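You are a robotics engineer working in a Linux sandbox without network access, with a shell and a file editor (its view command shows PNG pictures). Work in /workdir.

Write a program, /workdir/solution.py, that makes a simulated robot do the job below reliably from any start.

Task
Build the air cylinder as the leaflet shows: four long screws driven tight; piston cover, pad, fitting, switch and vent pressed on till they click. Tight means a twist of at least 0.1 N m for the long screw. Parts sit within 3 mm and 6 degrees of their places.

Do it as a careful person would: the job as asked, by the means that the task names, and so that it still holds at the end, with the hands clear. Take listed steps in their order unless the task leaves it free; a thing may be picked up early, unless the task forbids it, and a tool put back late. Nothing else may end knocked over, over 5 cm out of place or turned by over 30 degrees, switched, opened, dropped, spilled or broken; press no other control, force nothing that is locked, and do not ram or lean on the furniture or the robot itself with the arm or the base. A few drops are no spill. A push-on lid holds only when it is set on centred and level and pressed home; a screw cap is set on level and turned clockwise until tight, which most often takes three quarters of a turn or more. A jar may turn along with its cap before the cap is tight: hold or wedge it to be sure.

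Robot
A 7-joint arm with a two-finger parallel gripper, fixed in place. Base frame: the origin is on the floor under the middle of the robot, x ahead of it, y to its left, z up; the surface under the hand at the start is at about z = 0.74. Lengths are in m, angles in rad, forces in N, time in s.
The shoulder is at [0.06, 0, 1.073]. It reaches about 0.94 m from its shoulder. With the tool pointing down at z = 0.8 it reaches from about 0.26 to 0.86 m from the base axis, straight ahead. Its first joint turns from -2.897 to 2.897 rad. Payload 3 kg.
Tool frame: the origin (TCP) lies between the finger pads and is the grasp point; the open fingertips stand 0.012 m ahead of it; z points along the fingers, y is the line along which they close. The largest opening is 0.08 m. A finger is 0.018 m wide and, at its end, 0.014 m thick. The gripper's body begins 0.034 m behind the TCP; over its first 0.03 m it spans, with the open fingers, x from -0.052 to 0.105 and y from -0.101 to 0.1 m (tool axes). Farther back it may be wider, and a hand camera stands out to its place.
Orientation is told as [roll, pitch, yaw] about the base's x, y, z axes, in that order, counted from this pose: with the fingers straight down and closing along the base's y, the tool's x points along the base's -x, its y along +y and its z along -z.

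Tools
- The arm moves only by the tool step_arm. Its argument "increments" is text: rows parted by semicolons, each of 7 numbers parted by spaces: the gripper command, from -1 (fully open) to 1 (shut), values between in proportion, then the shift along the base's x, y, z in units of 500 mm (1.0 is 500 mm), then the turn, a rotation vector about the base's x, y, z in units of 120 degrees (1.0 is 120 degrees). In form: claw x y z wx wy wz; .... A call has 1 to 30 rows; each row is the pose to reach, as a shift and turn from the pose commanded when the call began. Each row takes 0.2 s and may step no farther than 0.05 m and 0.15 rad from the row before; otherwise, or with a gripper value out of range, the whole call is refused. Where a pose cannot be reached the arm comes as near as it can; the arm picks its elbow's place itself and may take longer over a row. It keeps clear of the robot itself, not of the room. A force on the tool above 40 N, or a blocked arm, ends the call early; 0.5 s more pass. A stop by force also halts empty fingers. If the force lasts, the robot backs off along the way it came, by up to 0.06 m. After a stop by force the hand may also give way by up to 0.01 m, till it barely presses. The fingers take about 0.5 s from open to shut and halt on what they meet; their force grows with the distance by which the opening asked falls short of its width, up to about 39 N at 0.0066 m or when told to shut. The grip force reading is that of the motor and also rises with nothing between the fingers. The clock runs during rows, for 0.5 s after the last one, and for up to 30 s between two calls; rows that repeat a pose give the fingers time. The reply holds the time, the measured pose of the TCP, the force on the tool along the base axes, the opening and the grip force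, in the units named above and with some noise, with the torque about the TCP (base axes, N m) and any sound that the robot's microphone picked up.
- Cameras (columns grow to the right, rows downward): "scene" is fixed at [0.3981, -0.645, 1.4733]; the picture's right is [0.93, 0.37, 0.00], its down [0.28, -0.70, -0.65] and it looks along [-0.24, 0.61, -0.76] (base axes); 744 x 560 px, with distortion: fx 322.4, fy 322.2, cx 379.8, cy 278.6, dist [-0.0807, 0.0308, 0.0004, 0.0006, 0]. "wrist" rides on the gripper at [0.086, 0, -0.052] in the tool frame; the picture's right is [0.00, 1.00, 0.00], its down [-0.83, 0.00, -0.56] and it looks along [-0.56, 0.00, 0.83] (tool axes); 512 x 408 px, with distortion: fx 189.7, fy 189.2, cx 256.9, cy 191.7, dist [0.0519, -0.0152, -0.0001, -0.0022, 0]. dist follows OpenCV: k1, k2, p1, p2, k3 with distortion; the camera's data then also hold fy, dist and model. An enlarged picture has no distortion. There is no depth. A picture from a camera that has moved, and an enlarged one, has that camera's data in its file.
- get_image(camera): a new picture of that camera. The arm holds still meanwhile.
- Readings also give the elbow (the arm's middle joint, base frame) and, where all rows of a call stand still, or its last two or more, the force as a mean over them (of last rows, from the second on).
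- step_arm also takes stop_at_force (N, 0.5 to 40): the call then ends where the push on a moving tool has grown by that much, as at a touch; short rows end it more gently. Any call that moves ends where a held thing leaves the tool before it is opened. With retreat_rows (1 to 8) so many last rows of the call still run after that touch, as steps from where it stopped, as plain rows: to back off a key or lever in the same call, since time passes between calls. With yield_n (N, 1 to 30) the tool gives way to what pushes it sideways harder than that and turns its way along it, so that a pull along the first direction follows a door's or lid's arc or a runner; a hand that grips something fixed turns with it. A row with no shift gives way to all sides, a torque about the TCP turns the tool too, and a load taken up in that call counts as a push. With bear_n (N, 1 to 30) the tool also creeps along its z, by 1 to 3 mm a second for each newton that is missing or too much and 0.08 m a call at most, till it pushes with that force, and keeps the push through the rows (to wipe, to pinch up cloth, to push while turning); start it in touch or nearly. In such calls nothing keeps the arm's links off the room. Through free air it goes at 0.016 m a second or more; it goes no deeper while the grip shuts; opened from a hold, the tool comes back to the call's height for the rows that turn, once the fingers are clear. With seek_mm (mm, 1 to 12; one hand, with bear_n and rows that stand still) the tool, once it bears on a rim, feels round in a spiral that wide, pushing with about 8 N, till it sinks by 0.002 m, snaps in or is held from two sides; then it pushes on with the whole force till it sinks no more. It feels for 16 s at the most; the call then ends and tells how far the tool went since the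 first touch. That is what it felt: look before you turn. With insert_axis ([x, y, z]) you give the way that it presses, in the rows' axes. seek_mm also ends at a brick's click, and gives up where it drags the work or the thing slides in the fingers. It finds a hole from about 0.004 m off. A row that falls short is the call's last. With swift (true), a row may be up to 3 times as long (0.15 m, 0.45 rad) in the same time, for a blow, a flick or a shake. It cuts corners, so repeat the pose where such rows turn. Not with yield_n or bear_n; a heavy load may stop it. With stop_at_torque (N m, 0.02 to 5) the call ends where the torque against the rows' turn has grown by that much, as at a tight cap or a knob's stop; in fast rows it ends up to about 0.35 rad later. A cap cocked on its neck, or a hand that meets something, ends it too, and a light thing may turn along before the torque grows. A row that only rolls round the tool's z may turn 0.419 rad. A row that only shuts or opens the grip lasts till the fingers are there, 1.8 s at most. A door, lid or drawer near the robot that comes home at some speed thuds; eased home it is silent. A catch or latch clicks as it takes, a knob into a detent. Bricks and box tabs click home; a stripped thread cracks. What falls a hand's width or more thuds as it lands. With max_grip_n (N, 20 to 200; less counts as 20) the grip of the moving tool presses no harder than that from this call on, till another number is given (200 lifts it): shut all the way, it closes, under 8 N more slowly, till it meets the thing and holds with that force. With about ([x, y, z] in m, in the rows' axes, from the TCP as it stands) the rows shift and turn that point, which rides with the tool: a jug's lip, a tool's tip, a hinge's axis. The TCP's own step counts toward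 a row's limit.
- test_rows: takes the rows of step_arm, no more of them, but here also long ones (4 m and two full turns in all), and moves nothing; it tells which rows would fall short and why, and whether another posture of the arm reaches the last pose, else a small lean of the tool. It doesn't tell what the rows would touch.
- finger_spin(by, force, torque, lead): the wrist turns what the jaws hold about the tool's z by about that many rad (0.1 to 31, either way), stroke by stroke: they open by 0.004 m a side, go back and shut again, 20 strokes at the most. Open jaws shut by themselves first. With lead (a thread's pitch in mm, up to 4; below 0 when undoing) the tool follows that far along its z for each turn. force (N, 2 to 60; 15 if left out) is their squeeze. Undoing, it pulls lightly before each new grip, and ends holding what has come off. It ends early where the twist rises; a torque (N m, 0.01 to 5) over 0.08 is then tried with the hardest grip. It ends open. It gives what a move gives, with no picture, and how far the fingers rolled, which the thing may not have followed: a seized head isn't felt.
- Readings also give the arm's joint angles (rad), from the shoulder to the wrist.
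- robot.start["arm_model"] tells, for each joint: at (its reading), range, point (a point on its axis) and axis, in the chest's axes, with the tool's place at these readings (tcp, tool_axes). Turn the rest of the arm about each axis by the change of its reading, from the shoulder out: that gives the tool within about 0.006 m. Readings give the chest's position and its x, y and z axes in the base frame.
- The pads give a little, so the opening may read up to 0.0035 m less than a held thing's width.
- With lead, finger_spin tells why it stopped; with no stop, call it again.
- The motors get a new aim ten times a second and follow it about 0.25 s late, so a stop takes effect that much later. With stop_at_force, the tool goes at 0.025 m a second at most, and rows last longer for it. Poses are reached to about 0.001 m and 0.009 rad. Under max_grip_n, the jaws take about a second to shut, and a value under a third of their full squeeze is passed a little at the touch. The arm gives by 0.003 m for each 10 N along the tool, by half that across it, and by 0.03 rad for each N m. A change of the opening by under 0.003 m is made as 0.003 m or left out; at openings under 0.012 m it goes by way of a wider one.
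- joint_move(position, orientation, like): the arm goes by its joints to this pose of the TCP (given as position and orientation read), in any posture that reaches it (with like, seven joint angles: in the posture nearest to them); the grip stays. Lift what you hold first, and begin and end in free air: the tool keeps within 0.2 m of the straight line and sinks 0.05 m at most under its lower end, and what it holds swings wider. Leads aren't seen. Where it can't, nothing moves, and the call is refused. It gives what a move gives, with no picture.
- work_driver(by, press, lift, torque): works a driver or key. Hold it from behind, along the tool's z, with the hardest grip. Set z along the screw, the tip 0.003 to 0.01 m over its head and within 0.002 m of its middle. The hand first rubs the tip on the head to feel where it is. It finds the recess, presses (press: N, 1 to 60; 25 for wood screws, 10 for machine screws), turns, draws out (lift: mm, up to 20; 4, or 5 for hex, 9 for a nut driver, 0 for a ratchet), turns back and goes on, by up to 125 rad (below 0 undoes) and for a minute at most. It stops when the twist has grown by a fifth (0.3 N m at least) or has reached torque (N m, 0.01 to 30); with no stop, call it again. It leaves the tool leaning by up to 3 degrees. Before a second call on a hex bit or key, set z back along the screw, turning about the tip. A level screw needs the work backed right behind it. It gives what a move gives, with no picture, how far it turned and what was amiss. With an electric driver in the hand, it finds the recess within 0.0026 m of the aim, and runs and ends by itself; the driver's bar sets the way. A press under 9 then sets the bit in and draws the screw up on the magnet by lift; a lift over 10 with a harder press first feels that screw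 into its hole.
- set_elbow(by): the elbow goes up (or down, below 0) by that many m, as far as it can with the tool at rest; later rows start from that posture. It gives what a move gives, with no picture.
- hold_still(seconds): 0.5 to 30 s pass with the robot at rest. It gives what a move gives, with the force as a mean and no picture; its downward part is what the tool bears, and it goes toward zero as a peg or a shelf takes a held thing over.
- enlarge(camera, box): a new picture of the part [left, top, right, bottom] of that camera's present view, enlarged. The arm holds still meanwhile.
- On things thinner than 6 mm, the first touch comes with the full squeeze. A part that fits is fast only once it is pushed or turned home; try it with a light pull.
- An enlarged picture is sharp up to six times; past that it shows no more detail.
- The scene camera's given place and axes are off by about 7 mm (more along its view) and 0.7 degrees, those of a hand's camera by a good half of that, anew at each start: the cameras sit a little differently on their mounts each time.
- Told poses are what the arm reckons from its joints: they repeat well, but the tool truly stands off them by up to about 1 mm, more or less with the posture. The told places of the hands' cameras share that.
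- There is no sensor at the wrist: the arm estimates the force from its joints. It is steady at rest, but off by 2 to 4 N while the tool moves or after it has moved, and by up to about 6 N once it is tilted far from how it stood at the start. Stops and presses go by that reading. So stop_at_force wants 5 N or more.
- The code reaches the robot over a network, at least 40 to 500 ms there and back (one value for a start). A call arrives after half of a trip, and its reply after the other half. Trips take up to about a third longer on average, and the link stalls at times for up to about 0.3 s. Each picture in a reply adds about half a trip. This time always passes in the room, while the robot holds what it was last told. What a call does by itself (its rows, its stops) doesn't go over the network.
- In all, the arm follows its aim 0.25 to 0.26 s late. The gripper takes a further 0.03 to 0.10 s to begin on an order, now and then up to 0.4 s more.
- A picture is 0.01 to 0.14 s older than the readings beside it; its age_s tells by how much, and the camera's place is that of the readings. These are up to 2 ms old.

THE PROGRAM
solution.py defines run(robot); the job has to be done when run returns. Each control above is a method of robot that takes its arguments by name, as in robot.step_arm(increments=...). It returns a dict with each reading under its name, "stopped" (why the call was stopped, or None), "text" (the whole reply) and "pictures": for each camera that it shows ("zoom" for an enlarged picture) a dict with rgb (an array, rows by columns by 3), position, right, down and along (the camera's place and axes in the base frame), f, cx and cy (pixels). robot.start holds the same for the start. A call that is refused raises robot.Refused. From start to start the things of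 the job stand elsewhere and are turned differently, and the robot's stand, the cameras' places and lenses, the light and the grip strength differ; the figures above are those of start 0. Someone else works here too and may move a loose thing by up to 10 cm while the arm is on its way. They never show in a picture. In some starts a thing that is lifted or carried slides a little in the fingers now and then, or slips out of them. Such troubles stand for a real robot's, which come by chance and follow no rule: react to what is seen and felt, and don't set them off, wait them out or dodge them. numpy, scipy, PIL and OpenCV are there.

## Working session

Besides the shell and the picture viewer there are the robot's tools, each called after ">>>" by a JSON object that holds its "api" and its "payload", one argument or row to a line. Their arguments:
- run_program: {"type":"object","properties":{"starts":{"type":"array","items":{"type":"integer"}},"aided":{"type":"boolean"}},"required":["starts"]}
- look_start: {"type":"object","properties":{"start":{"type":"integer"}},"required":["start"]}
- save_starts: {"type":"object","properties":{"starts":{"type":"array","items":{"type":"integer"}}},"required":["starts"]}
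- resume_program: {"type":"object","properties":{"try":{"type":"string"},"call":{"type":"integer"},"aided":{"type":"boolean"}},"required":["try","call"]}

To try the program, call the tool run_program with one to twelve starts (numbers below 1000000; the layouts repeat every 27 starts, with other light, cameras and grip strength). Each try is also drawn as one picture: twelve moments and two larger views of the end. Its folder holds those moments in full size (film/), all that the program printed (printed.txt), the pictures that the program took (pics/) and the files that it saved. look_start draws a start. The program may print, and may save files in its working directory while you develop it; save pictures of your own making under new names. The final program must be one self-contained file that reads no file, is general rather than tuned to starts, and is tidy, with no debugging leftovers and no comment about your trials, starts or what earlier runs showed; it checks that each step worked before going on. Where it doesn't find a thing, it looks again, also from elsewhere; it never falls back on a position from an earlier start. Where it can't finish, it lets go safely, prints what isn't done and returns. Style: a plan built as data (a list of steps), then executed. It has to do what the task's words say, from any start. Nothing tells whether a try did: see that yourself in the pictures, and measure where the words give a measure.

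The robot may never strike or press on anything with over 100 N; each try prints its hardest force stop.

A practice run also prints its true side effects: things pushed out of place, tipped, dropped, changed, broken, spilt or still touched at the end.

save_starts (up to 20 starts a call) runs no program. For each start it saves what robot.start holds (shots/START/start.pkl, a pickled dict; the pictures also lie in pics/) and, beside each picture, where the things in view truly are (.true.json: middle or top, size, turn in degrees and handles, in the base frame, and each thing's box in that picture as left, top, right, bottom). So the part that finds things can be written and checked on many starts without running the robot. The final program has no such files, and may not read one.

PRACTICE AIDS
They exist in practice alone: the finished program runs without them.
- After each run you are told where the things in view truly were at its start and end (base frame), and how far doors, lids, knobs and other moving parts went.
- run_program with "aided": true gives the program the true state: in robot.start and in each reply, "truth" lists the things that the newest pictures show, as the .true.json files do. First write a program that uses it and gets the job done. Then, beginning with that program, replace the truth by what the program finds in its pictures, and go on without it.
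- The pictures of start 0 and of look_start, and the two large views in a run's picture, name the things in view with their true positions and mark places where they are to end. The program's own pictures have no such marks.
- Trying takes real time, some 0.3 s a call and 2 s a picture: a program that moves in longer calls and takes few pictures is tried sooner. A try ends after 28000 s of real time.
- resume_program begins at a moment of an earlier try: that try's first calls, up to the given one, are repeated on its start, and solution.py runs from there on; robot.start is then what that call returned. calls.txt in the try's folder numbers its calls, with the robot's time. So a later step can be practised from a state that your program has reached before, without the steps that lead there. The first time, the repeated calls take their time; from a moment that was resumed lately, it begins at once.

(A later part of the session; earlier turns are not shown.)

```bash
cd /workdir/dev; export OMP_NUM_THREADS=1 OPENBLAS_NUM_THREADS=1; cat vv.py; cat v.py; python3 vv.py 041_start219:22 041_start219:23 041_start219:24 041_start219:25 041_start218:83 041_start218:84 041_start218:85 041_start218:86
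```

```text
"""vv.py run:n run:n ..."""
from v import *
ims=[]
for a in sys.argv[1:]:
    r,n=a.split(':'); v,th,al,tag=loadv(r,int(n)); im=over(v,th,al); cv2.putText(im,f'{a} {tag}',(4,16),0,.5,(0,255,255),1); ims.append(im)
cv2.imwrite('/workdir/dev/show.png',mont(ims,min(len(ims),3 if len(ims)!=4 else 2)))
"""v.py RUN n n n ... -> montage of noted views with overlays"""
from lib import *
def loadv(run,n):
    d=pickle.load(open(glob.glob(f'/workdir/runs/{run}*/v{n:03d}.pkl')[0],'rb'))
    v=View(dict(rgb=d['rgb'],f=d['f'],cx=d['c'][0],cy=d['c'][1]),d['camera'],d['tool'],d['opening'],d['bench'])
    return v,[Thing(ALLK[k],p) for k,p in d['things']],[Thing(ALLK[k],p) for k,p in d['all']],d['tag']
def over(v,things,screens=(),scale=1):
    im=cv2.resize(v.rgb[...,::-1],None,fx=scale,fy=scale,interpolation=cv2.INTER_CUBIC)
    for i,t in enumerate(things): draw(Sighting(v,t.kind.shape,lambda x:t.pose,[o for o in [*things,*screens] if length(o.centre-t.centre)>.003 or o.kind is not t.kind]),np.zeros(1),scale,(0,0,255) if i==0 else (0,255,0),im,40)
    return im
if __name__=='__main__':
    ims=[]
    for n in sys.argv[2:]:
        v,th,al,tag=loadv(sys.argv[1],int(n)); im=over(v,th,al); cv2.putText(im,f'{n} {tag}',(4,16),0,.5,(0,255,255),1); ims.append(im)
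    cv2.imwrite('/workdir/dev/show.png',mont(ims,min(len(ims),3 if len(ims)!=4 else 2)))
```

View /workdir/dev/show.png

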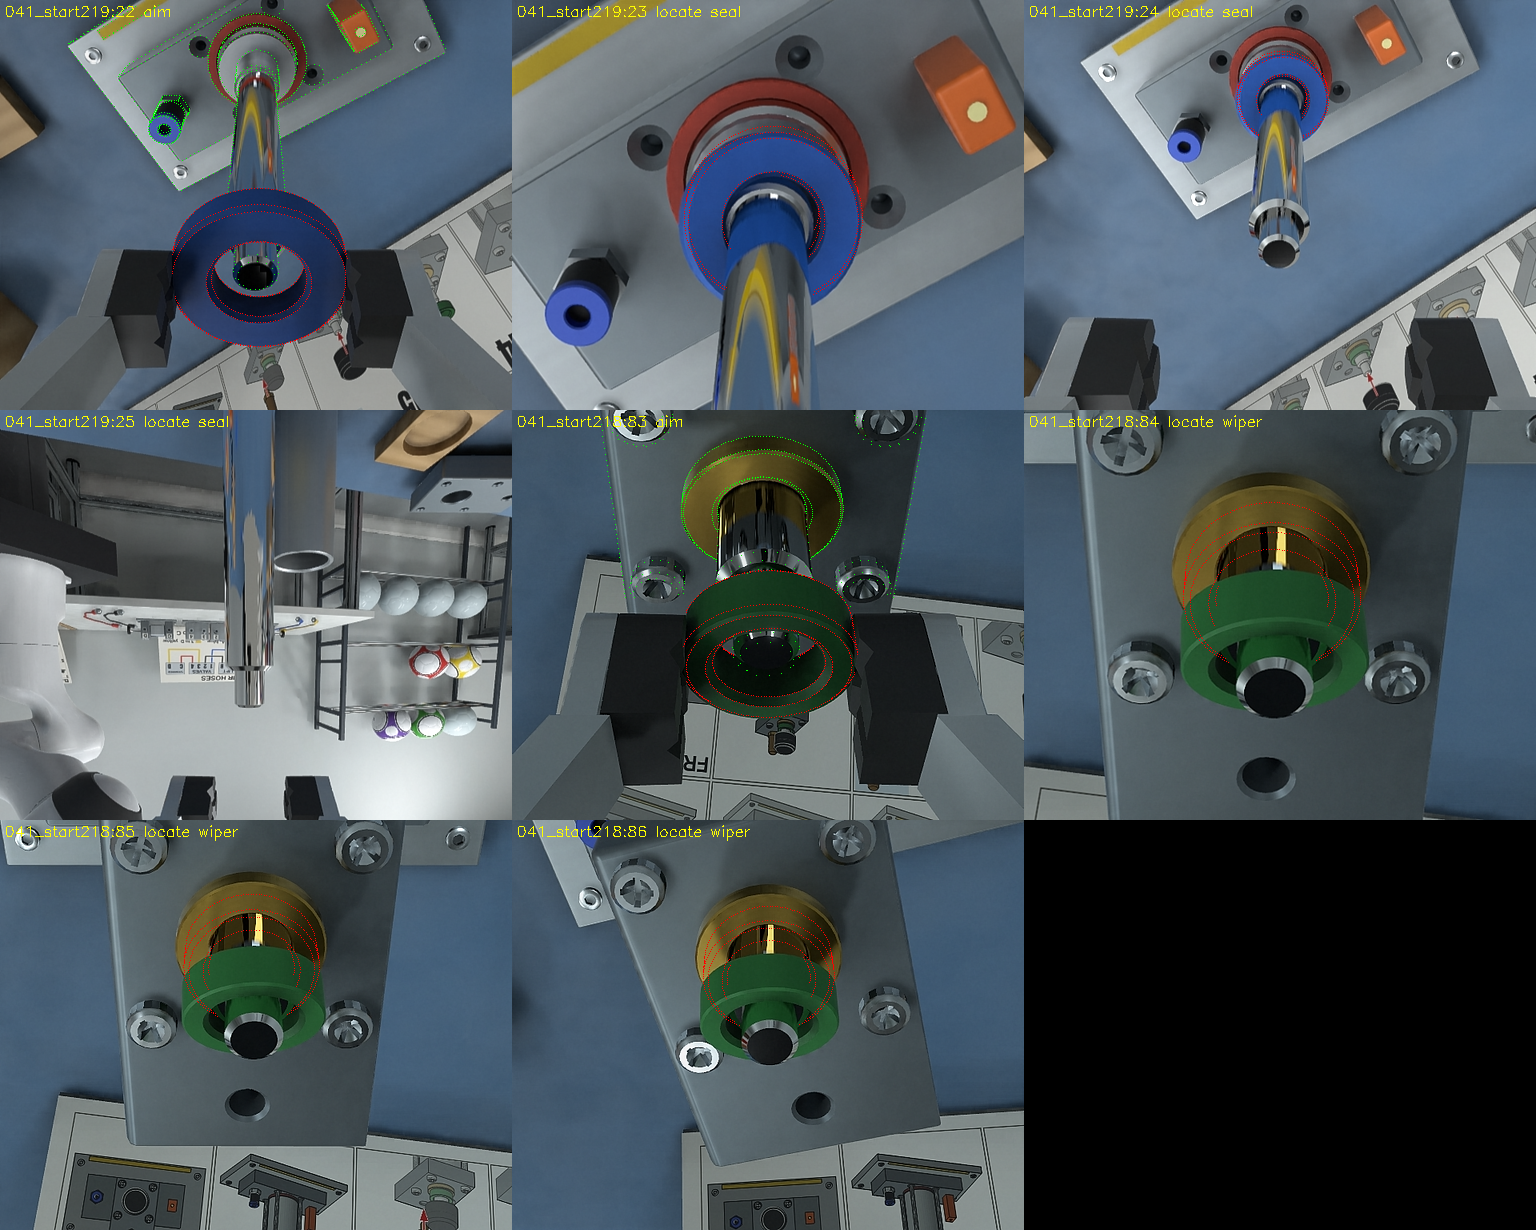

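```bash
cd /workdir; cat dev/src/40_sight.py dev/src/45_finding.py
```

```text
# ---------------------------------------------------------------- pictures

# Mean and spread of each paint, as colours_of gives them, less the colour of the bench.
PAINTS = {
    "bench": ((0.0, 0.0, -0.1), (0.04, 0.04, 0.55)),
    "wood": ((0.38, -0.5, 0.0), (0.07, 0.11, 0.55)),
    "paper": ((0.19, -0.2, 0.25), (0.05, 0.06, 0.5)),
    "grey": ((0.13, -0.13, -0.05), (0.045, 0.045, 0.5)),
    "steel": ((0.16, -0.15, 0.05), (0.06, 0.06, 0.5)),
    "white": ((0.18, -0.19, 0.4), (0.05, 0.05, 0.3)),
    "black": ((0.11, -0.09, -1.05), (0.1, 0.1, 0.38)),
    "blue": ((-0.2, 0.32, -0.25), (0.14, 0.11, 0.4)),
    "brown": ((0.28, -0.18, -0.45), (0.08, 0.07, 0.3)),
    "yellow": ((0.3, -0.85, 0.15), (0.1, 0.25, 0.4)),
    "brass": ((0.31, -0.65, -0.05), (0.1, 0.26, 0.6)),
    "ochre": ((0.39, -0.56, -0.4), (0.1, 0.22, 0.3)),
    "green": ((-0.3, -0.45, -0.1), (0.14, 0.18, 0.4)),
    "red": ((0.85, -0.38, -0.5), (0.25, 0.14, 0.5)),
    "scarlet": ((1.13, -0.25, -0.7), (0.17, 0.08, 0.5)),
    "lemon": ((0.44, -1.4, 0.0), (0.1, 0.3, 0.5)),
    "orange": ((0.68, -0.62, -0.2), (0.18, 0.15, 0.4)),
}
DULL_PAINTS = ("grey", "steel", "white", "black")       # the room beyond the bench has these too


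def colours_of(rgb):
    """Redness, blueness and brightness, as logarithms."""
    r, g, b = cv2.split(np.log(cv2.GaussianBlur(rgb.astype(np.float32), (0, 0), 0.7) + 8))
    return np.dstack([r - g, b - g, g])


def bench_colour(rgb):
    colours = colours_of(rgb)
    blue = colours[..., 1] - colours[..., 0]
    return np.median(colours[blue > np.percentile(blue, 85) - 0.12], 0)


class View:
    """An undistorted wrist picture, with the poses of the camera that took it and of the tool."""

    def __init__(self, picture, camera, tool, opening, bench):
        self.rgb = np.asarray(picture["rgb"])
        self.f, self.centre = picture["f"], np.array([picture["cx"], picture["cy"]]) - 0.5
        self.size = np.array(self.rgb.shape[1::-1])
        self.camera, self.tool, self.bench = camera, tool, bench
        self.hand = Thing(hand_kind(round(opening / MM)), tool)
        self.tones = np.log(self.rgb.astype(np.float32) + 16)
        self.ridge_maps, self.paint_maps = {}, {}

    def project(self, points):
        """Pixels of points in the camera's frame."""
        return self.centre + self.f * points[..., :2] / np.maximum(points[..., 2:], 1e-3)

    def pixels(self, points):
        return self.project(apply(inverse(self.camera), points))

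    def within(self, pixels, margin=0):
        return ((pixels >= margin) & (pixels <= self.size - 1 - margin)).all(-1)

    def shows(self, points, screens=()):
        """Which points are in the picture and not behind the hand or the screening things."""
        seen = self.within(self.pixels(points), 4)
        for thing in [self.hand, *screens]:
            seen[seen] = ~thing.hides(points[seen], self.camera[:3, 3])
        return seen

    @cached_property
    def clear(self):
        """1 where the hand leaves the picture free, else 0."""
        grid = np.stack(np.meshgrid(*(np.arange(0, n, 4) for n in self.size)), -1)
        rays = np.dstack([(grid - self.centre) / self.f, np.ones(grid.shape[:2])]).reshape(-1, 3)
        hidden = self.hand.hides(apply(self.camera, rays), self.camera[:3, 3]).reshape(grid.shape[:2])
        return cv2.resize(cv2.erode(1 - hidden.astype(np.float32), np.ones((3, 3))), tuple(self.size))

    def beside(self, things):
        """The same view, in which what the things account for counts as not seen."""
        view = copy(self)
        view.clear = self.clear.copy()
        for thing in things:
            for paint, skin in thing.kind.shape.painted.items():
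                points = apply(inverse(self.camera) @ thing.pose, skin)
                pixels = self.project(points[points[:, 2] > 0.02])
                if self.within(pixels).any():
                    outline = cv2.fillConvexPoly(0 * self.clear, cv2.convexHull(pixels.round().astype(np.int32)), 1)
                    matching = np.minimum(1, 2 * self.likeness(paint)) * cv2.dilate(outline, np.ones((3, 3)))
                    view.clear *= 1 - cv2.dilate(matching, np.ones((3, 3)))
        return view

    def likeness(self, paint):
        """How like a paint each pixel is, from 0 to 1."""
        if paint not in self.paint_maps:
            mean, spread = np.array(PAINTS[paint], np.float32)
            unlike = (((colours_of(self.rgb) - self.bench - mean) / spread) ** 2).sum(2)
            self.paint_maps[paint] = (1 / (1 + (unlike / 4) ** 2)).astype(np.float32)
        return self.paint_maps[paint]

    def ridges(self, blur):
        """Edge strength (0 to 1) as a vector at twice the angle of the edge's normal."""
        if blur not in self.ridge_maps:
            soft = cv2.GaussianBlur(self.tones, (0, 0), max(1.0, blur / 2))
            gx, gy = (cv2.Sobel(soft, cv2.CV_32F, 1 - k, k, scale=max(1.0, blur / 2) / 8) for k in (0, 1))
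            xx, yy, xy = (gx * gx).mean(2), (gy * gy).mean(2), (gx * gy).mean(2)
            floor = max(0.02 ** 2, 6 * float(np.median(xx + yy)))
            ridge = np.dstack([xx - yy, 2 * xy]) / (xx + yy + floor)[..., None]
            self.ridge_maps[blur] = cv2.GaussianBlur(ridge, (0, 0), blur / 2)
        return self.ridge_maps[blur]


def sample(image, pixels):
    """The image's values at an array of pixels, whose last axis is (column, row)."""
    return cv2.remap(image, pixels.astype(np.float32), None, cv2.INTER_LINEAR, borderMode=cv2.BORDER_REPLICATE)


@dataclass
class Sighting:
    """A shape in a view: place(x) is its pose for the unknowns x; screens are things that may hide it."""
    view: View
    shape: Shape
    place: object
    screens: list = field(default_factory=list)

    def edges(self, x, count):
        """Visible edge points: their pixels, normals and motion with the unknowns."""
        t, view = self.place(x), self.view
        eye = apply(inverse(t), view.camera[:3, 3])
        step = max(self.shape.radius / count, 2.5 * length(eye - self.shape.centre) / view.f)
        points, ways = self.shape.edges(eye, step)
        seen = view.shows(apply(t, points), self.screens)
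        points, ways = points[seen], ways[seen]
        pixels = view.pixels(apply(t, points))
        along = unit(view.pixels(apply(t, points + ways * 1e-4)) - pixels)
        motion = np.stack([(view.pixels(apply(self.place(x + 1e-5 * d), points)) - pixels) / 1e-5
                           for d in np.eye(len(x))], -1)
        return pixels, along[:, ::-1] * [1, -1], motion


def search_edges(sightings, x, spread, rng):
    """The unknowns near x at which most model edges lie on picture edges: a
    random search that narrows down, on ever sharper pictures."""
    edges = [s.edges(x, 10) for s in sightings]
    motion = np.concatenate([m for _, _, m in edges]) * spread
    if len(motion) < 10:
        return x
    reach = np.sqrt((motion ** 2).sum((1, 2)).mean())
    tries = rng.normal(size=(1500, len(x)))
    scatter = np.minimum(1, 1 / (np.sqrt((motion ** 2).sum(1).mean(0)) + 1e-9))
    for blur in [b for b in (12, 8, 5, 3, 2) if b <= max(reach / 3, 2)][-4:] + [2]:
        score = np.zeros(len(tries))
        for sighting, (pixels, normal, moves) in zip(sightings, edges):
            if len(pixels):
                ridge = sample(sighting.view.ridges(blur), pixels + np.tensordot(tries * spread, moves, (1, 2)))
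                double = np.stack([normal[:, 0] ** 2 - normal[:, 1] ** 2, 2 * normal[:, 0] * normal[:, 1]], 1)
                score += ridge.reshape(len(tries), -1) @ double.ravel()
        score = score / len(motion) - 0.004 * (tries ** 2).sum(1)
        best = tries[np.argsort(-score)[:40]]
        jitter = rng.normal(size=(600, len(x))) * np.minimum(0.6, scatter * blur * 0.6)
        tries = np.vstack([best, best[(rng.random(600) ** 2 * 40).astype(int)] + jitter])
    return x + best[0] * spread


def nearest_edges(view, pixels, normal, width):
    """For each point: how far along its normal the likeliest picture edge lies, and its weight."""
    steps = np.arange(-np.ceil(2.5 * width) - 2, np.ceil(2.5 * width) + 2.1, 0.5)
    across = pixels[:, None] + steps[:, None] * normal[:, None]
    along = normal[:, None, ::-1] * [1, -1]
    profile = sum(sample(view.tones, across + k * along) for k in (-1.5, -0.5, 0.5, 1.5)) / 4
    slope = np.sqrt(((profile[:, 3:] - profile[:, :-3]) ** 2).mean(2)) / 1.5
    slope = (slope[:, 1:] + slope[:, :-1]) / 2
    before, here, after = slope[:, :-2], slope[:, 1:-1], slope[:, 2:]
    offset = steps[3:-3] + 0.25 * (before - after) / np.minimum(before - 2 * here + after, -1e-9)
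    strength = np.where((here > before) & (here >= after), here ** 2 / (here ** 2 + 0.025 ** 2), 0)
    pick = (np.arange(len(pixels)), (strength * np.exp(-0.5 * (offset / width) ** 2)).argmax(1))
    return np.where(strength[pick] > 0, offset[pick], 0), strength[pick]


def fit_edges(sightings, spread):
    """Finds the unknowns (0 +- spread) that lay the shapes' edges on the pictures'.
    Returns them with the share of the edges in view, at first or at last, that the pictures bear out."""
    spread = np.asarray(spread, float)
    x, support = np.zeros(len(spread)), 0.0
    expected = sum(len(sighting.edges(x, 25)[0]) for sighting in sightings)
    x = search_edges(sightings, x, spread, np.random.default_rng(0))
    for width in (2.5, 2.0, 1.5, 1.2, 1.0):
        rows, offsets, weights = [], [], []
        for sighting in sightings:
            pixels, normal, motion = sighting.edges(x, 25)
            if len(pixels):
                offset, weight = nearest_edges(sighting.view, pixels, normal, width)
                rows.append((motion * normal[..., None]).sum(1) * spread)
                offsets.append(offset)
                weights.append(weight)
        if not rows:
            return x, 0.0
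        rows, offsets, weights = np.vstack(rows), np.concatenate(offsets), np.concatenate(weights)
        step = np.zeros(len(x))
        for _ in range(4):
            trust = weights / (1 + ((offsets - rows @ step) / width) ** 2) ** 2
            gain = rows.T * trust * 0.1
            step = np.linalg.solve(gain @ rows + np.eye(len(x)), gain @ offsets - x / spread)
        x = x + step * spread
        support = float(trust.sum() / (max(len(trust), expected) + 8))
    return x, support


def measure(thing, views, spread, screens=(), frame=None):
    """The thing where the views show it, and the share of its edges that they bear out. The spread is that of
    its shift along and turn about a frame's axes (the base's, at its centre), and maybe of its squash along y."""
    frame = pose(thing.centre) if frame is None else frame
    fits = []
    for spin in spins_of(thing.kind.phases):
        def place(x, within=inverse(frame) @ thing.pose @ spin):
            return frame @ pose(x[:3], turn(x[3:6])) @ np.diag([1, 1 - sum(x[6:]), 1, 1]) @ within

        x, support = fit_edges([Sighting(view, thing.kind.shape, place, in_line(screens, thing, view))
                                for view in views], spread)
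        fits.append((Thing(thing.kind, place(x[:6])), support))
    return max(fits, key=lambda fit: fit[1])


def in_line(things, target, view):
    """Those of the things that may stand between a view's camera and the target."""
    way = unit(target.centre - view.camera[:3, 3])
    return [thing for thing in things if length(np.cross(thing.centre - target.centre, way))
            < thing.kind.shape.radius + target.kind.shape.radius + 10 * MM]



# ---------------------------------------------------------------- finding things by their paints

@lru_cache
def probes(kind):
    """Points on a kind's skin, by paint, and points just off it, where its paints should not show."""
    shape, rng = kind.shape, np.random.default_rng(0)
    gap, count = 6 * MM + 0.015 * shape.radius, int(120 + 2e4 * shape.radius ** 2)
    on = {paint: rng.permutation(skin)[:count] for paint, skin in shape.painted.items()}
    corners = np.vstack([shape.edges(shape.centre + way, 2 * MM)[0] for way in [*np.eye(3), *-np.eye(3)]])
    around = corners[rng.integers(len(corners), size=4000)] + gap * unit(rng.normal(size=(4000, 3)))
    return on, around[shape.distance(around) > 0.7 * gap][:count + 150]


def paint_score(on, around, weights=None):
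    """High only where each paint shows on the thing and none of them around it."""
    return np.sqrt(np.exp(np.average(np.log(np.array(on) + 0.03), 0, weights)) * np.maximum(1 - around, 0))


class PaintTest:
    """Tells how well the colours in some views bear out poses near that of a thing."""

    def __init__(self, thing, views, screens):
        on, around = probes(thing.kind)
        self.groups = [([paint], []) for paint in on] + [(list(on), [])]
        for view in views:
            eye, near = view.camera[:3, 3], in_line(screens, thing, view)
            for (_, group), points in zip(self.groups, [*on.values(), around]):
                far = apply(thing.pose, points)
                if points is around:
                    far = eye + (far - eye) * (eye[2] - BENCH_Z) / np.maximum(eye[2] - far[:, 2:], 0.02)
                seen = ~thing.hides(far, eye) & view.shows(far, near)
                if seen.any():
                    group.append((view, points[seen]))

    def scores(self, poses):
        means = []
        for paints, group in self.groups:
            total, count = np.zeros(len(poses)), 8
            for view, points in group:
                seen = inverse(view.camera) @ np.array(poses)
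                pixels = view.project(points @ seen[:, :3, :3].transpose(0, 2, 1) + seen[:, None, :3, 3])
                weight = sample(view.clear, pixels)
                total += (weight * np.max([sample(view.likeness(paint), pixels) for paint in paints], 0)).sum(1)
                count = count + 0.7 * weight.sum(1) + 0.3 * len(points)
            means.append(total / count)
        weights = [min(20, 0.1 + sum(len(points) for _, points in group)) for _, group in self.groups[:-1]]
        return paint_score(means[:-1], means[-1], weights)


def slide_to_fit(thing, views, screens):
    """The thing slid and turned on the bench till its paints fit best."""
    rng, radius = np.random.default_rng(0), thing.kind.shape.radius
    scale = 2 * MM + 0.12 * radius
    while scale > 0.7 * MM:
        moves = rng.normal(size=(120, 6)) * scale * np.array([1, 1, 0, 0, 0, 1 / radius])
        poses = [thing.pose] + [nudged(thing.pose, move, thing.centre) for move in moves]
        thing = Thing(thing.kind, poses[PaintTest(thing, views, screens).scores(poses).argmax()])
        scale *= 0.65
    return thing


class Sweep:
    """The paints in some views, laid on level grids about a pose on the bench."""
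    CELL, LEVEL = 2.5 * MM, 6 * MM

    def __init__(self, views, middle, reach, known=(), fallen=()):
        self.views, self.known, self.fallen, self.layers = [view.beside(known) for view in views], known, fallen, {}
        self.count = np.ceil(2 * np.array(reach) / self.CELL).astype(int)
        self.corner = middle @ pose([-reach[0], -reach[1], 0])

    def homography(self, view, level):
        """From the cells of a grid to the pixels of a view."""
        t = inverse(view.camera) @ shifted(self.corner, UP * level * self.LEVEL)
        lens = np.array([[view.f, 0, view.centre[0]], [0, view.f, view.centre[1]], [0, 0, 1]])
        return lens @ (t[:3, [0, 1, 3]] * [self.CELL, self.CELL, 1])

    def layer(self, paint, level):
        """The mean likeness to a paint over the views; for paint None, how many views there are."""
        if (paint, level) not in self.layers:
            total = 0
            for k, view in enumerate(self.views):
                image = view.clear * (view.likeness(paint) if paint else 1)
                total = total + cv2.warpPerspective(image * self.backdrops[k] if paint in DULL_PAINTS else image,
                                                    self.homography(view, level), tuple(self.count),
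                                                    flags=cv2.INTER_LINEAR | cv2.WARP_INVERSE_MAP)
            self.layers[paint, level] = (total + 0.01) / (self.layer(None, level) + 0.1) if paint else total
        return self.layers[paint, level]

    @cached_property
    def backdrops(self):
        """For each view: 0 where it looks past the bench, else 1."""
        return [cv2.warpPerspective(self.bench, self.homography(view, 0), tuple(view.size),
                                    borderMode=cv2.BORDER_REPLICATE) for view in self.views]

    @cached_property
    def bare(self):
        """The contours of the stretches of bare bench."""
        blue = cv2.morphologyEx((self.layer("bench", 0) > 0.4).astype(np.uint8), cv2.MORPH_OPEN, np.ones((5, 5)))
        contours = cv2.findContours(blue, cv2.RETR_EXTERNAL, cv2.CHAIN_APPROX_SIMPLE)[0]
        return [contour for contour in contours if cv2.contourArea(contour) > 0.002 / self.CELL ** 2]

    @cached_property
    def bench(self):
        """1 on the grid within the bench's outline, except under the leaflet; else 0."""
        within = np.zeros(self.count[::-1], np.uint8)
        if self.bare:
            cv2.fillConvexPoly(within, cv2.convexHull(np.vstack(self.bare)), 1)
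        for thing in self.known:
            if thing.kind is LEAFLET:
                within[self.footprint(thing.skin) > 0] = 0
        return within

    def footprint(self, points):
        """1 on the grid within the outline of some points, else 0."""
        cells = (apply(inverse(self.corner), points)[:, :2] / self.CELL).astype(np.int32)
        return cv2.fillConvexPoly(np.zeros(self.count[::-1], np.uint8), cv2.convexHull(cells), 1)

    def outline(self):
        """The corners of the bench's largest bare stretch, in the base frame."""
        cells = cv2.convexHull(max(self.bare, key=cv2.contourArea))[:, 0]
        return apply(self.corner, np.c_[cells, np.zeros(len(cells))] * self.CELL)

    def on_bench(self, point):
        column, row = np.clip(apply(inverse(self.corner), point)[:2] / self.CELL, 0, self.count - 1).astype(int)
        return cv2.dilate(self.bench, np.ones((5, 5)))[row, column] > 0

    def mean_over(self, paints, points, stride):
        """For each place on the grid: the paints' mean likeness at points that are counted from it."""
        nx, ny = self.count
        total = np.zeros((ny, nx), np.float32)[::stride, ::stride].copy()
        for x, y, level in np.round(points / [self.CELL, self.CELL, self.LEVEL]).astype(int):
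            for paint in paints:
                part = self.layer(paint, level)[max(y, y % stride)::stride, max(x, x % stride)::stride]
                room = total[max(0, -(y // stride)):, max(0, -(x // stride)):]
                rows, columns = np.minimum(part.shape, room.shape)
                room[:rows, :columns] += part[:rows, :columns]
        return total / max(len(points), 1)

    def ledges(self):
        """The level tops of the known things, each as its height above the bench and its cells on the grid."""
        for thing in self.known:
            for block in thing.kind.shape.solids:
                if isinstance(block, Block) and thing.upright and block.half[:2].min() > 0.022:
                    corners = apply(thing.pose, block.centre + block.half * list(product((-1, 1), (-1, 1), [1])))
                    cells = self.footprint(corners)
                    if cells.any():
                        yield corners[:, 2].mean() - BENCH_Z, cells

    def guesses(self, kind):
        """The places where a thing of a kind may be, by its paints alone; the likeliest first."""
        on, around = probes(kind)
        rests, floors, peaks = list(kind.rests), [(0.0, self.bench)], []
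        if kind in self.fallen:
            rests += kind.tumbles
            floors += self.ledges()
        for rest, (floor, cells) in product(rests, floors):
            rest = shifted(rest, UP * floor - flat(apply(rest, kind.shape.centre)))
            ground = apply(rest, around)
            ground = ground[(ground[:, 2] > floor) & ~Thing(kind, rest).hides(ground - UP, UP * 9)]
            groups = [([paint], apply(rest, points[:60 // len(on)])) for paint, points in on.items()]
            groups.append((list(on), ground[:30]))
            extent = np.linalg.norm(apply(rest, kind.shape.skin)[:, :2], axis=1).max()
            stride = max(1, round(extent / 12 / self.CELL))
            margin = 1 + 2 * int(max(0, extent - 0.1) / self.CELL)
            within = cv2.erode(cells, np.ones((margin, margin)))[::stride, ::stride]
            folds = kind.folds if abs(rest[2, 2]) > 0.9 else 1
            for yaw in np.arange(0, 2 * np.pi / folds, np.clip(8 * MM / extent, 0.1, 0.3)) if folds else [0]:
                spin = pose(rot=turn(UP * yaw))
                means = [self.mean_over(paints, apply(spin, points), stride) for paints, points in groups]
                score = paint_score(means[:-1], means[-1]) * within
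                tops = (score >= cv2.dilate(score, np.ones((7, 7)))) & (score > 0.35)
                peaks += [(score[row, column], np.array([column, row, 0]) * stride * self.CELL, spin @ rest)
                          for row, column in np.argwhere(tops)]
        peaks.sort(key=lambda peak: -peak[0])
        return (Thing(kind, self.corner @ shifted(rest, place)) for _, place, rest in peaks[:1500])

    def spots(self, kinds, count):
        """Where on the bench the paints of the kinds show most, apart from the known things."""
        paints = {paint for kind in kinds for paint in probes(kind)[0]}
        showing = np.max([self.layer(paint, 1) for paint in paints], 0) * cv2.erode(self.bench, np.ones((7, 7)))
        showing = cv2.GaussianBlur(showing, (0, 0), 2.5)
        for _ in range(count):
            _, most, _, cell = cv2.minMaxLoc(showing)
            if most > 0.2:
                yield apply(self.corner, np.r_[cell, 0] * self.CELL)
            cv2.circle(showing, cell, int(0.07 / self.CELL), 0, -1)


def alike(a, b):
    """Whether two poses of a thing lie so near that fitting leads from one to the other."""
    across, _, along = (a.pose[:3, :3] * b.pose[:3, :3]).sum(0)
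    return (length(a.centre - b.centre) < 6 * MM + 0.5 * a.kind.shape.radius
            and (abs(along) if a.kind.flips else along) > 0.8 and [1, across, abs(across)][a.kind.folds] > 0.8)


def clash(a, b):
    """Whether two things would take up the same room."""
    if length(a.centre - b.centre) > a.kind.shape.radius + b.kind.shape.radius:
        return False
    a, b = sorted([a, b], key=lambda thing: thing.kind.shape.radius)
    return (b.distance(a.skin[::3]) < 0).mean() > (0.5 if b.kind is SCREW_RACK and a.kind is SCREW else 0.3)


def fillings(rack):
    """The things that belong to a piece of furniture, for each way round that it may stand."""
    return [[Thing(kind, rack.pose @ spin @ place) for kind, place in FURNITURE.get(rack.kind, [])]
            for spin in spins_of(rack.kind.folds)]


def resting_spread(kind, shift):
    return [shift, shift, kind.rise, kind.lean, kind.lean, min(0.15, 1.5 * shift / kind.shape.radius)]


def verified(thing, views, spread, screens):
    """A thing measured in some views, though not sunk into the bench, with a score for how well
    edges and paints bear it out: (score, thing)."""
    thing, support = measure(thing, views, spread, screens)
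    score = support * PaintTest(thing, views, screens).scores([thing.pose])[0]
    return score, Thing(thing.kind, shifted(thing.pose, UP * max(0.0, BENCH_Z - thing.skin[:, 2].min())))


def hole_score(thing, views, screens):
    """How much the views speak for a thing's pose, by how dark they show the holes that face them."""
    score = 0.0
    for view, (x, y, z, radius) in product(views, thing.kind.holes):
        rings = [apply(thing.pose, circle(r, z, (x, y))) for r in (radius / 2, radius + 2.5)]
        sight = view.camera[:3, 3] - rings[0][0]
        if (abs(unit(sight) @ thing.pose[:3, 2]) > 0.6 and radius * MM * view.f > 3 * length(sight)
                and view.shows(np.vstack(rings), [thing, *screens]).mean() > 0.8):
            mouth, face = (np.median(sample(view.tones[..., 1], view.pixels(points)[None])) for points in rings)
            score += np.clip(face - mouth, 0, 0.4) - 0.2
    return score


def recognised(thing, views, spread, screens):
    """A loose thing verified, and turned over or round if that suits its holes better: (score, thing)."""
    best = verified(thing, views, spread, screens)
    middle, most = thing.kind.shape.solids[0].centre, max(hole_score(best[1], views, screens), 0)
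    for axis in (UP, EX, EY) if thing.kind.holes else ():
        twin = Thing(thing.kind, thing.pose @ nudged(pose(), np.r_[0, 0, 0, np.pi * axis], middle))
        finding = verified(twin, views, spread, screens)
        darkness = hole_score(finding[1], views, screens)
        if darkness > most + 0.12:
            best, most = finding, darkness
    return best


def findings(kind, sweep, count=3):
    """The likeliest places of things of a kind beside the known ones, each as (score, thing)."""
    guesses, known, count = [], sweep.known, count + len(kind.tumbles) * (kind in sweep.fallen)
    racked = [thing for rack in known for filling in fillings(rack) for thing in filling
              if thing.kind is kind and not any(clash(thing, other) for other in known)]
    for guess in sweep.guesses(kind):
        if not any(alike(guess, other) for other in guesses) and not any(clash(guess, other) for other in known):
            guesses.append(guess)
            if len(guesses) == 3 * count:
                break
    slid = []
    for guess in racked + guesses:
        views = [view for view in sweep.views if view.shows(guess.skin[::7]).mean() > 0.15]
        guess = guess if guess in racked else slide_to_fit(guess, views, known)
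        if views and sweep.on_bench(guess.centre):
            slid.append((PaintTest(guess, views, known).scores([guess.pose])[0], guess, views))
    found = []
    for _, guess, views in sorted(slid, key=lambda entry: -entry[0])[:count]:
        score, thing = recognised(guess, views, resting_spread(kind, 2.5 * MM), known)
        found.append((score * (0.9 if thing.tumbled else 1), thing))
    return sorted(found, key=lambda finding: -finding[0])


def identify(kinds, views, middle, reach, known, fallen, least):
    """The things of the listed kinds that the views show beside the known ones, within a reach
    of a pose. Where two kinds fit the same spot, the better fit takes it."""
    wanted, found = list(kinds), []
    for _ in range(2):
        sweep = Sweep(views, middle, reach, known + found, fallen)
        options = [finding for kind in dict.fromkeys(wanted)
                   for finding in findings(kind, sweep, 2 + wanted.count(kind))]
        for score, thing in sorted(options, key=lambda option: -option[0]):
            if score > least and thing.kind in wanted and not any(clash(thing, other) for other in known + found):
                wanted.remove(thing.kind)
                found.append(thing)
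                NOTE("  found", thing.kind.name, score=score, at=thing.centre / MM)
    return found


def contents(rack, views):
    """The things that belong to a piece of furniture, the way round that fits the views."""
    return max(fillings(rack),
               key=lambda things: sum(PaintTest(thing, views, [rack]).scores([thing.pose])[0] for thing in things))
```

```bash
cd /workdir; awk '/STATE 28/{f=1} f' runs/041_start238/log.txt | grep -v 'step_arm: stopped=stopped in row .*changed\|holds fits' | cut -c1-170 > /tmp/l238; head -70 /tmp/l238; echo ...; grep -n 'TROUBLE\|found\|plan\|Drag\|Transfer\|grip' /tmp/l238 | head -70
```

```text
 841.4 == STATE 28 call 486 real 1991: put the pad in its place
 841.4 rehearsed pad cost=[3.15 0.30]
 841.4 plan pad cost=[3.15 0.30] fall=3.69 tilt=[35.00 35.00]
 849.2   confirm pad score=0.51 shift=[0.07 0.46 0.02]
 851.1   confirm pad score=0.53 shift=[-0.33 0.20 0.11] #88
 855.3 grip pad short=0.86 opening=33.80 width=36.00
 858.6    REFUSED joint_move: it found no way there; nothing moved
 865.0    step_arm: stopped=stopped in row 29: the held thing left the tool; the command F=[0.90 -0.90 -0.90] heard=thud
 865.0 TROUBLE the pad has gone astray 
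 868.5   found pad score=0.33 at=[782.01 310.41 751.93]
 868.5 rehearsed pad cost=[1.54 0.20]
 868.5 plan pad cost=[1.54 0.20] fall=0.00 tilt=[15.00 15.00]
 873.5   confirm pad score=0.28 shift=[-1.05 -2.04 0.02]
 875.5   nearby pad here=0.22 there=0.25 shift=[-0.74 -0.78 0.23]
 875.5   confirm pad score=0.22 shift=[-0.89 -0.66 1.18] #89
 880.8 grip pad short=-0.08 opening=33.80 width=36.00
 885.6 aim support=0.41 moved=[-1.14 -0.04 -0.67] turned=0.38 shift=[-0.59 -0.08 -0.03] #90
 888.0 aim support=0.44 moved=[-1.53 -0.05 -0.50] turned=0.39 shift=[-0.32 0.05 -0.22] #91
 892.5 lowered short=10.44 fall=0.00 force=[1.90 -1.10 -0.50]
 909.6    step_arm: stopped=None F=[-0.40 -1.20 7.10] the tool went since the first touch=[-0.0004, 0.0003, -0.0011]
 909.6 felt short=9.34 aside=[0.59 0.82 9.34] force=[-0.40 -1.20 7.10]
 911.7 aim support=0.55 moved=[-1.56 -0.36 -2.56] turned=2.92 shift=[-0.26 -0.20 0.28] #92
 914.0 aim support=0.58 moved=[-1.31 -0.37 -2.72] turned=2.85 shift=[-0.33 -0.31 0.45] #93
 918.3 lowered short=10.93 fall=0.00 force=[-0.50 -1.60 1.60]
 935.5    step_arm: stopped=None F=[-0.80 -0.90 8.10] the tool went since the first touch=[0.0006, 0.0008, -0.0006]
 935.5 felt short=10.33 aside=[0.78 1.84 10.33] force=[-0.80 -0.90 8.10]
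 937.5 aim support=0.58 moved=[-0.98 -0.40 -3.42] turned=4.38 shift=[0.01 -0.33 0.10] #94
 939.9 aim support=0.60 moved=[-0.86 -0.40 -3.50] turned=4.61 shift=[-0.13 -0.37 -0.00] #95
 944.7 lowered short=8.77 fall=2.47 force=[-0.20 -0.30 -0.80]
 961.9    step_arm: stopped=None F=[-2.10 -1.60 8.30] the tool went since the first touch=[0.0006, 0.0005, -0.0002]
 961.9 felt short=8.47 aside=[0.70 1.29 8.47] force=[-2.10 -1.60 8.30]
 963.9 aim support=0.58 moved=[-0.62 -0.40 -4.10] turned=6.11 shift=[-0.36 -0.30 -0.20] #96
 966.2 aim support=0.60 moved=[-0.51 -0.41 -4.17] turned=6.32 shift=[-0.45 -0.17 -0.12] #97
 970.6 lowered short=7.96 fall=3.83 force=[0.40 -1.30 -0.80]
 987.8    step_arm: stopped=None F=[-3.90 -0.50 9.20] the tool went since the first touch=[0.0008, 0.0005, -0.0002]
 987.8 felt short=7.76 aside=[0.75 1.71 7.76] force=[-3.90 -0.50 9.20]
 989.9 aim support=0.58 moved=[-0.17 -0.41 -4.55] turned=8.46 shift=[-0.29 -0.13 -0.02] #98
 992.2 aim support=0.59 moved=[-0.10 -0.41 -4.59] turned=8.76 shift=[-0.28 -0.23 0.18] #99
 996.7 lowered short=6.72 fall=5.12 force=[-1.20 -1.10 -0.30]
1013.9    step_arm: stopped=None F=[-2.10 0.00 6.40] the tool went since the first touch=[0.0006, 0.0002, 0.0]
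1013.9 felt short=6.62 aside=[0.80 1.14 6.62] force=[-2.10 0.00 6.40]
1015.8 aim support=0.55 moved=[-0.12 -0.40 -4.59] turned=9.53 shift=[-0.82 -0.24 0.06] #100
1018.2 aim support=0.55 moved=[-0.05 -0.43 -4.65] turned=9.64 shift=[-0.61 -0.37 -0.05] #101
1022.7 lowered short=5.78 fall=6.46 force=[-0.70 -1.50 0.80]
1039.9    step_arm: stopped=None F=[-2.10 -1.10 6.10] the tool went since the first touch=[0.0006, 0.0002, 0.0001]
1039.9 felt short=5.68 aside=[0.75 1.28 5.68] force=[-2.10 -1.10 6.10]
1041.9 aim support=0.55 moved=[-0.06 -0.40 -4.62] turned=9.90 shift=[-0.26 -0.31 -0.07] #102
1044.2 aim support=0.56 moved=[0.01 -0.40 -4.67] turned=9.84 shift=[-0.30 -0.13 0.06] #103
1048.7 lowered short=4.90 fall=6.87 force=[-2.20 -0.90 9.30]
1065.5    step_arm: stopped=None F=[-1.60 -1.80 8.70] the tool went since the first touch=[0.0008, 0.0002, 0.0]
1065.5 felt short=5.20 aside=[1.52 1.52 5.20] force=[-1.60 -1.80 8.70]
1067.5 aim support=0.56 moved=[-0.07 -0.38 -4.61] turned=9.62 shift=[0.06 -0.15 0.13] #104
1069.8 aim support=0.54 moved=[0.01 -0.41 -4.68] turned=9.49 shift=[-0.14 -0.12 -0.08] #105
1074.1 lowered short=5.44 fall=6.98 force=[-2.50 -0.50 10.00]
1090.9    step_arm: stopped=None F=[0.10 -0.70 7.10] the tool went since the first touch=[-0.0001, 0.0005, -0.0003]
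1090.9 felt short=5.04 aside=[-0.02 1.29 5.04] force=[0.10 -0.70 7.10]
1091.7 TROUBLE the pad does not go in 
1101.7   confirm pad score=0.30 shift=[0.77 -3.26 0.72]
1101.7 rehearsed pad cost=[1.32 0.13]
1101.7 plan pad cost=[1.32 0.13] fall=0.00 tilt=[10.00 10.00]
1105.3   confirm pad score=0.35 shift=[0.31 0.20 -0.00]
1106.9   confirm pad score=0.30 shift=[0.03 -0.34 -1.07] #106
1111.0 grip pad short=-0.02 opening=33.70 width=36.00
1118.2 aim support=0.51 moved=[-2.59 -0.36 1.19] turned=1.41 shift=[0.24 0.41 0.25] #107
1120.3 aim support=0.53 moved=[-2.51 -0.37 1.13] turned=1.51 shift=[0.15 0.38 0.15] #108
1126.5 lowered short=9.23 fall=0.00 force=[0.40 -1.20 0.90]
1143.8    step_arm: stopped=None F=[-1.20 -1.10 7.70] the tool went since the first touch=[0.0011, 0.0004, -0.0005]
1143.8 felt short=8.63 aside=[-1.11 -1.29 8.63] force=[-1.20 -1.10 7.70]
1149.5 aim support=0.55 moved=[-1.52 -0.37 -0.86] turned=5.15 shift=[0.59 -0.08 0.08] #109
1151.5 aim support=0.59 moved=[-1.52 -0.33 -0.88] turned=5.19 shift=[0.44 -0.05 0.60] #110
...
3: 841.4 plan pad cost=[3.15 0.30] fall=3.69 tilt=[35.00 35.00]
6: 855.3 grip pad short=0.86 opening=33.80 width=36.00
7: 858.6    REFUSED joint_move: it found no way there; nothing moved
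9: 865.0 TROUBLE the pad has gone astray 
10: 868.5   found pad score=0.33 at=[782.01 310.41 751.93]
12: 868.5 plan pad cost=[1.54 0.20] fall=0.00 tilt=[15.00 15.00]
16: 880.8 grip pad short=-0.08 opening=33.80 width=36.00
57:1091.7 TROUBLE the pad does not go in 
60:1101.7 plan pad cost=[1.32 0.13] fall=0.00 tilt=[10.00 10.00]
63:1111.0 grip pad short=-0.02 opening=33.70 width=36.00
104:1332.7 TROUBLE the pad does not go in 
108:1343.7 plan pad cost=[1.14 0.11] fall=0.00 tilt=[10.00 10.00]
111:1353.1 grip pad short=0.07 opening=34.00 width=36.00
152:1562.6 TROUBLE the pad does not go in 
155:1573.3 plan pad cost=[1.27 0.21] fall=0.00 tilt=[10.00 10.00]
158:1582.3 grip pad short=-0.52 opening=34.00 width=36.00
199:1796.4 TROUBLE the pad does not go in 
203:1806.7 plan pad cost=[1.15 0.03] fall=0.05 tilt=[-15.00 -15.00]
206:1819.0 grip pad short=-0.74 opening=33.70 width=36.00
214:1841.8 TROUBLE the pad has gone astray 
215:1890.2   found pad score=0.42 at=[871.48 -99.39 757.96]
217:1890.2 Drag pad cost=1.43 opening=19.80 tilt=-15.00
225:1912.9 plan pad cost=[0.40 0.14] fall=0.00 tilt=[5.00 5.00]
228:1925.0 grip pad short=-0.74 opening=34.00 width=36.00
270:2143.2 TROUBLE the pad does not go in 
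273:2157.0 plan pad cost=[0.16 0.18] fall=0.00 tilt=[-10.00 -10.00]
276:2166.7 grip pad short=-0.75 opening=33.70 width=36.00
283:2189.8 TROUBLE the pad has gone astray 
284:2193.8   found pad score=0.46 at=[705.62 137.83 751.79]
286:2193.8 plan pad cost=[3.17 0.05] fall=1.56 tilt=[25.00 25.00]
289:2204.6 grip pad short=0.16 opening=33.70 width=36.00
303:2225.7 plan vent cost=[0.30 1.74] fall=0.00 tilt=[-0.46 90.00]
306:2237.4 grip vent short=0.39 opening=14.90 width=16.00
```

```bash
cd /workdir; for s in 216 225; do echo "--- $s"; awk '/STATE 16/{f=1} /STATE 17/{f=0} f' runs/041_start$s/log.txt | grep -v 'step_arm: stopped=stopped in row .*changed\|holds fits' | cut -c1-150 | head -60; done; echo; awk '/STATE 28/{f=1} /STATE 29/{f=0} f' runs/041_start234/log.txt | grep -v 'step_arm: stopped=stopped in row .*changed\|holds fits' | cut -c1-150 | head -70
```

```text
--- 216
 470.1 == STATE 16 call 278 real 1123: put the front cap in its place
 470.1 rehearsed front cap cost=[1.78 0.63]
 470.1 plan front cap cost=[1.78 0.63] fall=0.00 tilt=[-9.73 -5.01]
 472.9   confirm bush score=0.32 shift=[-0.00 0.36 0.00]
 472.9   confirm front cap score=0.29 shift=[-0.23 0.15 -0.03]
 475.8   nearby front cap here=0.28 there=0.29 shift=[0.83 0.75 -0.20]
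 475.8   confirm front cap score=0.28 shift=[0.16 0.45 4.01] #48
 475.8 TROUBLE things about the front cap are not where they were 
 475.8 making room for front cap 
 475.8 Transfer front cap cost=0.95 opening=71.60 tilt=-30.41
 507.6   confirm electric driver score=0.36 shift=[0.30 0.21 0.01]
 507.6   confirm long screw score=0.36 shift=[0.08 0.23 -0.00]
 507.6   confirm bush score=0.36 shift=[0.63 -0.40 0.02]
 507.6   confirm front cap score=0.38 shift=[0.83 0.31 -3.49]
 507.6 TROUBLE things about the front cap are not where they were 
 507.6 rehearsed front cap cost=[1.74 0.67]
 507.6 plan front cap cost=[1.74 0.67] fall=0.11 tilt=[-10.41 -5.01]
 510.5   confirm bush score=0.33 shift=[-0.70 0.29 0.01]
 510.5   nearby front cap here=0.27 there=0.51 shift=[0.00 0.16 0.04]
 510.5   confirm front cap score=0.51 shift=[0.00 0.16 0.04]
 514.4   nearby front cap here=0.26 there=0.31 shift=[-0.36 -0.06 -0.63]
 514.4   confirm front cap score=0.26 shift=[-1.04 -0.61 4.77] #49
 514.4 TROUBLE things about the front cap are not where they were 
 514.4 making room for front cap 
 514.4 Transfer front cap cost=1.05 opening=71.60 tilt=-30.25
 545.0   confirm electric driver score=0.36 shift=[0.22 0.12 0.00]
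 545.0   confirm bush score=0.37 shift=[-0.01 -0.03 0.01]
 545.0   confirm front cap score=0.33 shift=[-0.12 0.23 -5.26]
 545.0 TROUBLE things about the front cap are not where they were 
 545.0 rehearsed front cap cost=[1.81 0.63]
 545.0 plan front cap cost=[1.81 0.63] fall=0.00 tilt=[-10.21 -5.01]
 549.6   confirm bush score=0.33 shift=[0.45 0.17 0.02]
 549.6   confirm front cap score=0.29 shift=[0.37 -0.66 -0.03]
 552.5   confirm front cap score=0.33 shift=[-0.17 0.52 -0.18] #50
 557.8 grip front cap short=0.26 opening=57.80 width=57.60
 561.9 aim support=0.49 moved=[-0.37 0.12 0.91] turned=0.18 shift=[-0.50 0.29 -0.11] #51
 566.5 aim support=0.49 moved=[-0.33 0.16 0.92] turned=0.37 shift=[-0.64 0.42 -0.71] #52
 569.4 lowered short=0.73 fall=0.00 force=[1.10 1.70 -0.80]
 572.2 locate front cap score=0.60 off=[-0.64 0.39 0.20] lean=0.25 yaw=-0.32 shift=[-0.39 0.07 -0.33] #53
--- 225
 478.8 == STATE 16 call 285 real 1150: put the front cap in its place
 478.8 rehearsed front cap cost=[0.66 0.62]
 478.8 plan front cap cost=[0.66 0.62] fall=0.00 tilt=[30.00 29.99]
 483.2   confirm front cap score=0.50 shift=[0.40 -0.36 -0.00]
 485.4   confirm front cap score=0.32 shift=[-0.48 -1.33 3.43] #49
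 485.4 TROUBLE things about the front cap are not where they were 
 485.4 making room for front cap 
 485.4 Transfer front cap cost=0.35 opening=71.60 tilt=-12.78
 509.3   confirm front cap score=0.31 shift=[1.08 0.63 -1.43]
 509.3 TROUBLE things about the front cap are not where they were 
 509.3 rehearsed front cap cost=[0.50 0.69]
 509.3 plan front cap cost=[0.50 0.69] fall=0.03 tilt=[27.70 29.99]
 515.0   confirm front cap score=0.40 shift=[-0.16 0.68 -0.03]
 517.1   confirm front cap score=0.28 shift=[-1.11 -1.82 3.26] #50
 517.1 TROUBLE things about the front cap are not where they were 
 517.1 making room for front cap 
 517.1 Transfer front cap cost=0.30 opening=71.60 tilt=-15.47
 540.2   confirm front cap score=0.33 shift=[0.51 0.77 -2.22]
 540.2 TROUBLE things about the front cap are not where they were 
 540.2 rehearsed front cap cost=[0.56 0.62]
 540.2 plan front cap cost=[0.56 0.62] fall=0.00 tilt=[25.53 29.99]
 545.9   confirm front cap score=0.39 shift=[0.29 0.98 -0.00]
 548.2   confirm front cap score=0.49 shift=[-0.38 0.15 -3.09] #51
 553.7 grip front cap short=-0.09 opening=58.70 width=57.60
 558.9 aim support=0.54 moved=[-1.63 0.44 0.99] turned=4.23 shift=[-0.17 0.27 -0.12] #52
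 563.3 aim support=0.59 moved=[-1.82 0.49 1.29] turned=4.44 shift=[-0.31 0.62 -0.43] #53
 566.2 lowered short=1.15 fall=0.00 force=[2.00 -0.10 0.70]
 568.7 locate front cap score=0.69 off=[-0.17 0.09 0.47] lean=0.25 yaw=-0.01 shift=[-0.31 0.75 -0.06] #54

 696.0 == STATE 28 call 452 real 1649: put the pad in its place
 696.0 making room for pad 
 696.0 Drag pad cost=5.16 opening=80.00 tilt=-5.00
 702.5   confirm pad score=0.40 shift=[-0.49 0.29 -0.08]
 704.2   confirm pad score=0.43 shift=[0.43 0.11 -0.40] #85
 711.5 bearing force=[-2.50 1.10 6.90]
 714.5 dragged pad height=-1.72 push=6.70 force=[4.70 -1.90 5.30] went=[-43.80 37.10 0.30]
 715.8   confirm pad score=0.42 shift=[3.29 -1.67 -0.12]
 715.8 rehearsed pad cost=NONE
 722.4   confirm pad score=0.44 shift=[-0.33 -0.50 -0.07] #86
 722.4 TROUBLE the hand cannot get at the pad 
 722.4 making room for pad 
 722.4 Drag pad cost=4.26 opening=80.00 tilt=5.00
 727.5   confirm pad score=0.36 shift=[-0.13 -0.24 0.00]
 729.7   confirm pad score=0.30 shift=[0.21 0.42 -0.02] #87
 737.0 bearing force=[-0.20 -1.20 3.60]
 739.9 dragged pad height=-0.99 push=6.20 force=[-0.40 -1.80 5.90] went=[-44.30 39.10 -0.50]
 741.3   confirm pad score=0.39 shift=[4.89 -2.92 -0.09]
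 741.3 making room for pad 
 741.3 Drag pad cost=1.73 opening=80.00 tilt=0.00
 745.5   confirm pad score=0.37 shift=[-0.92 -0.37 -0.01]
 747.2   confirm pad score=0.40 shift=[0.29 0.19 -0.06] #88
 754.6 bearing force=[-1.90 0.70 6.50]
 757.5 dragged pad height=-1.79 push=7.10 force=[4.70 -2.00 5.60] went=[-43.10 36.70 -0.10]
 758.9   confirm pad score=0.32 shift=[4.63 -2.80 -0.14]
 758.9 making room for pad 
 758.9 Drag pad cost=2.69 opening=80.00 tilt=10.00
 764.2   confirm pad score=0.46 shift=[0.29 -0.33 -0.01]
 765.7   confirm pad score=0.41 shift=[0.19 0.26 -0.04] #89
 772.9 bearing force=[-3.60 0.60 7.60]
 775.9 dragged pad height=-1.55 push=6.60 force=[3.90 -1.30 7.00] went=[-42.20 36.50 0.00]
 777.2   confirm pad score=0.41 shift=[2.51 -1.05 -0.12]
 777.2 rehearsed pad cost=[0.97 0.01]
 777.2 plan pad cost=[0.97 0.01] fall=0.00 tilt=[5.00 4.99]
 780.7   confirm pad score=0.48 shift=[-1.12 -0.49 0.02]
 782.6   confirm pad score=0.45 shift=[0.08 0.28 -0.08] #90
 786.8 grip pad short=0.43 opening=33.20 width=36.00
 790.9 aim support=0.58 moved=[-3.54 -0.25 2.61] turned=0.39 shift=[0.15 0.39 -0.14] #91
 792.9 aim support=0.61 moved=[-3.68 -0.29 2.81] turned=1.63 shift=[0.19 0.42 0.07] #92
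 797.3 lowered short=8.49 fall=0.00 force=[-0.60 0.40 0.00]
 800.6    step_arm: stopped=stopped in row 8: it sank and bears again, or is held from t F=[0.80 0.30 1.40] the tool went since the first touch=[0.000
 800.6 felt short=-2.21 aside=[2.02 0.56 -2.21] force=[0.80 0.30 1.40]
 802.9 locate pad score=0.62 off=[0.54 0.17 0.51] lean=0.13 yaw=0.00 shift=[0.08 0.51 -0.44] #93
```

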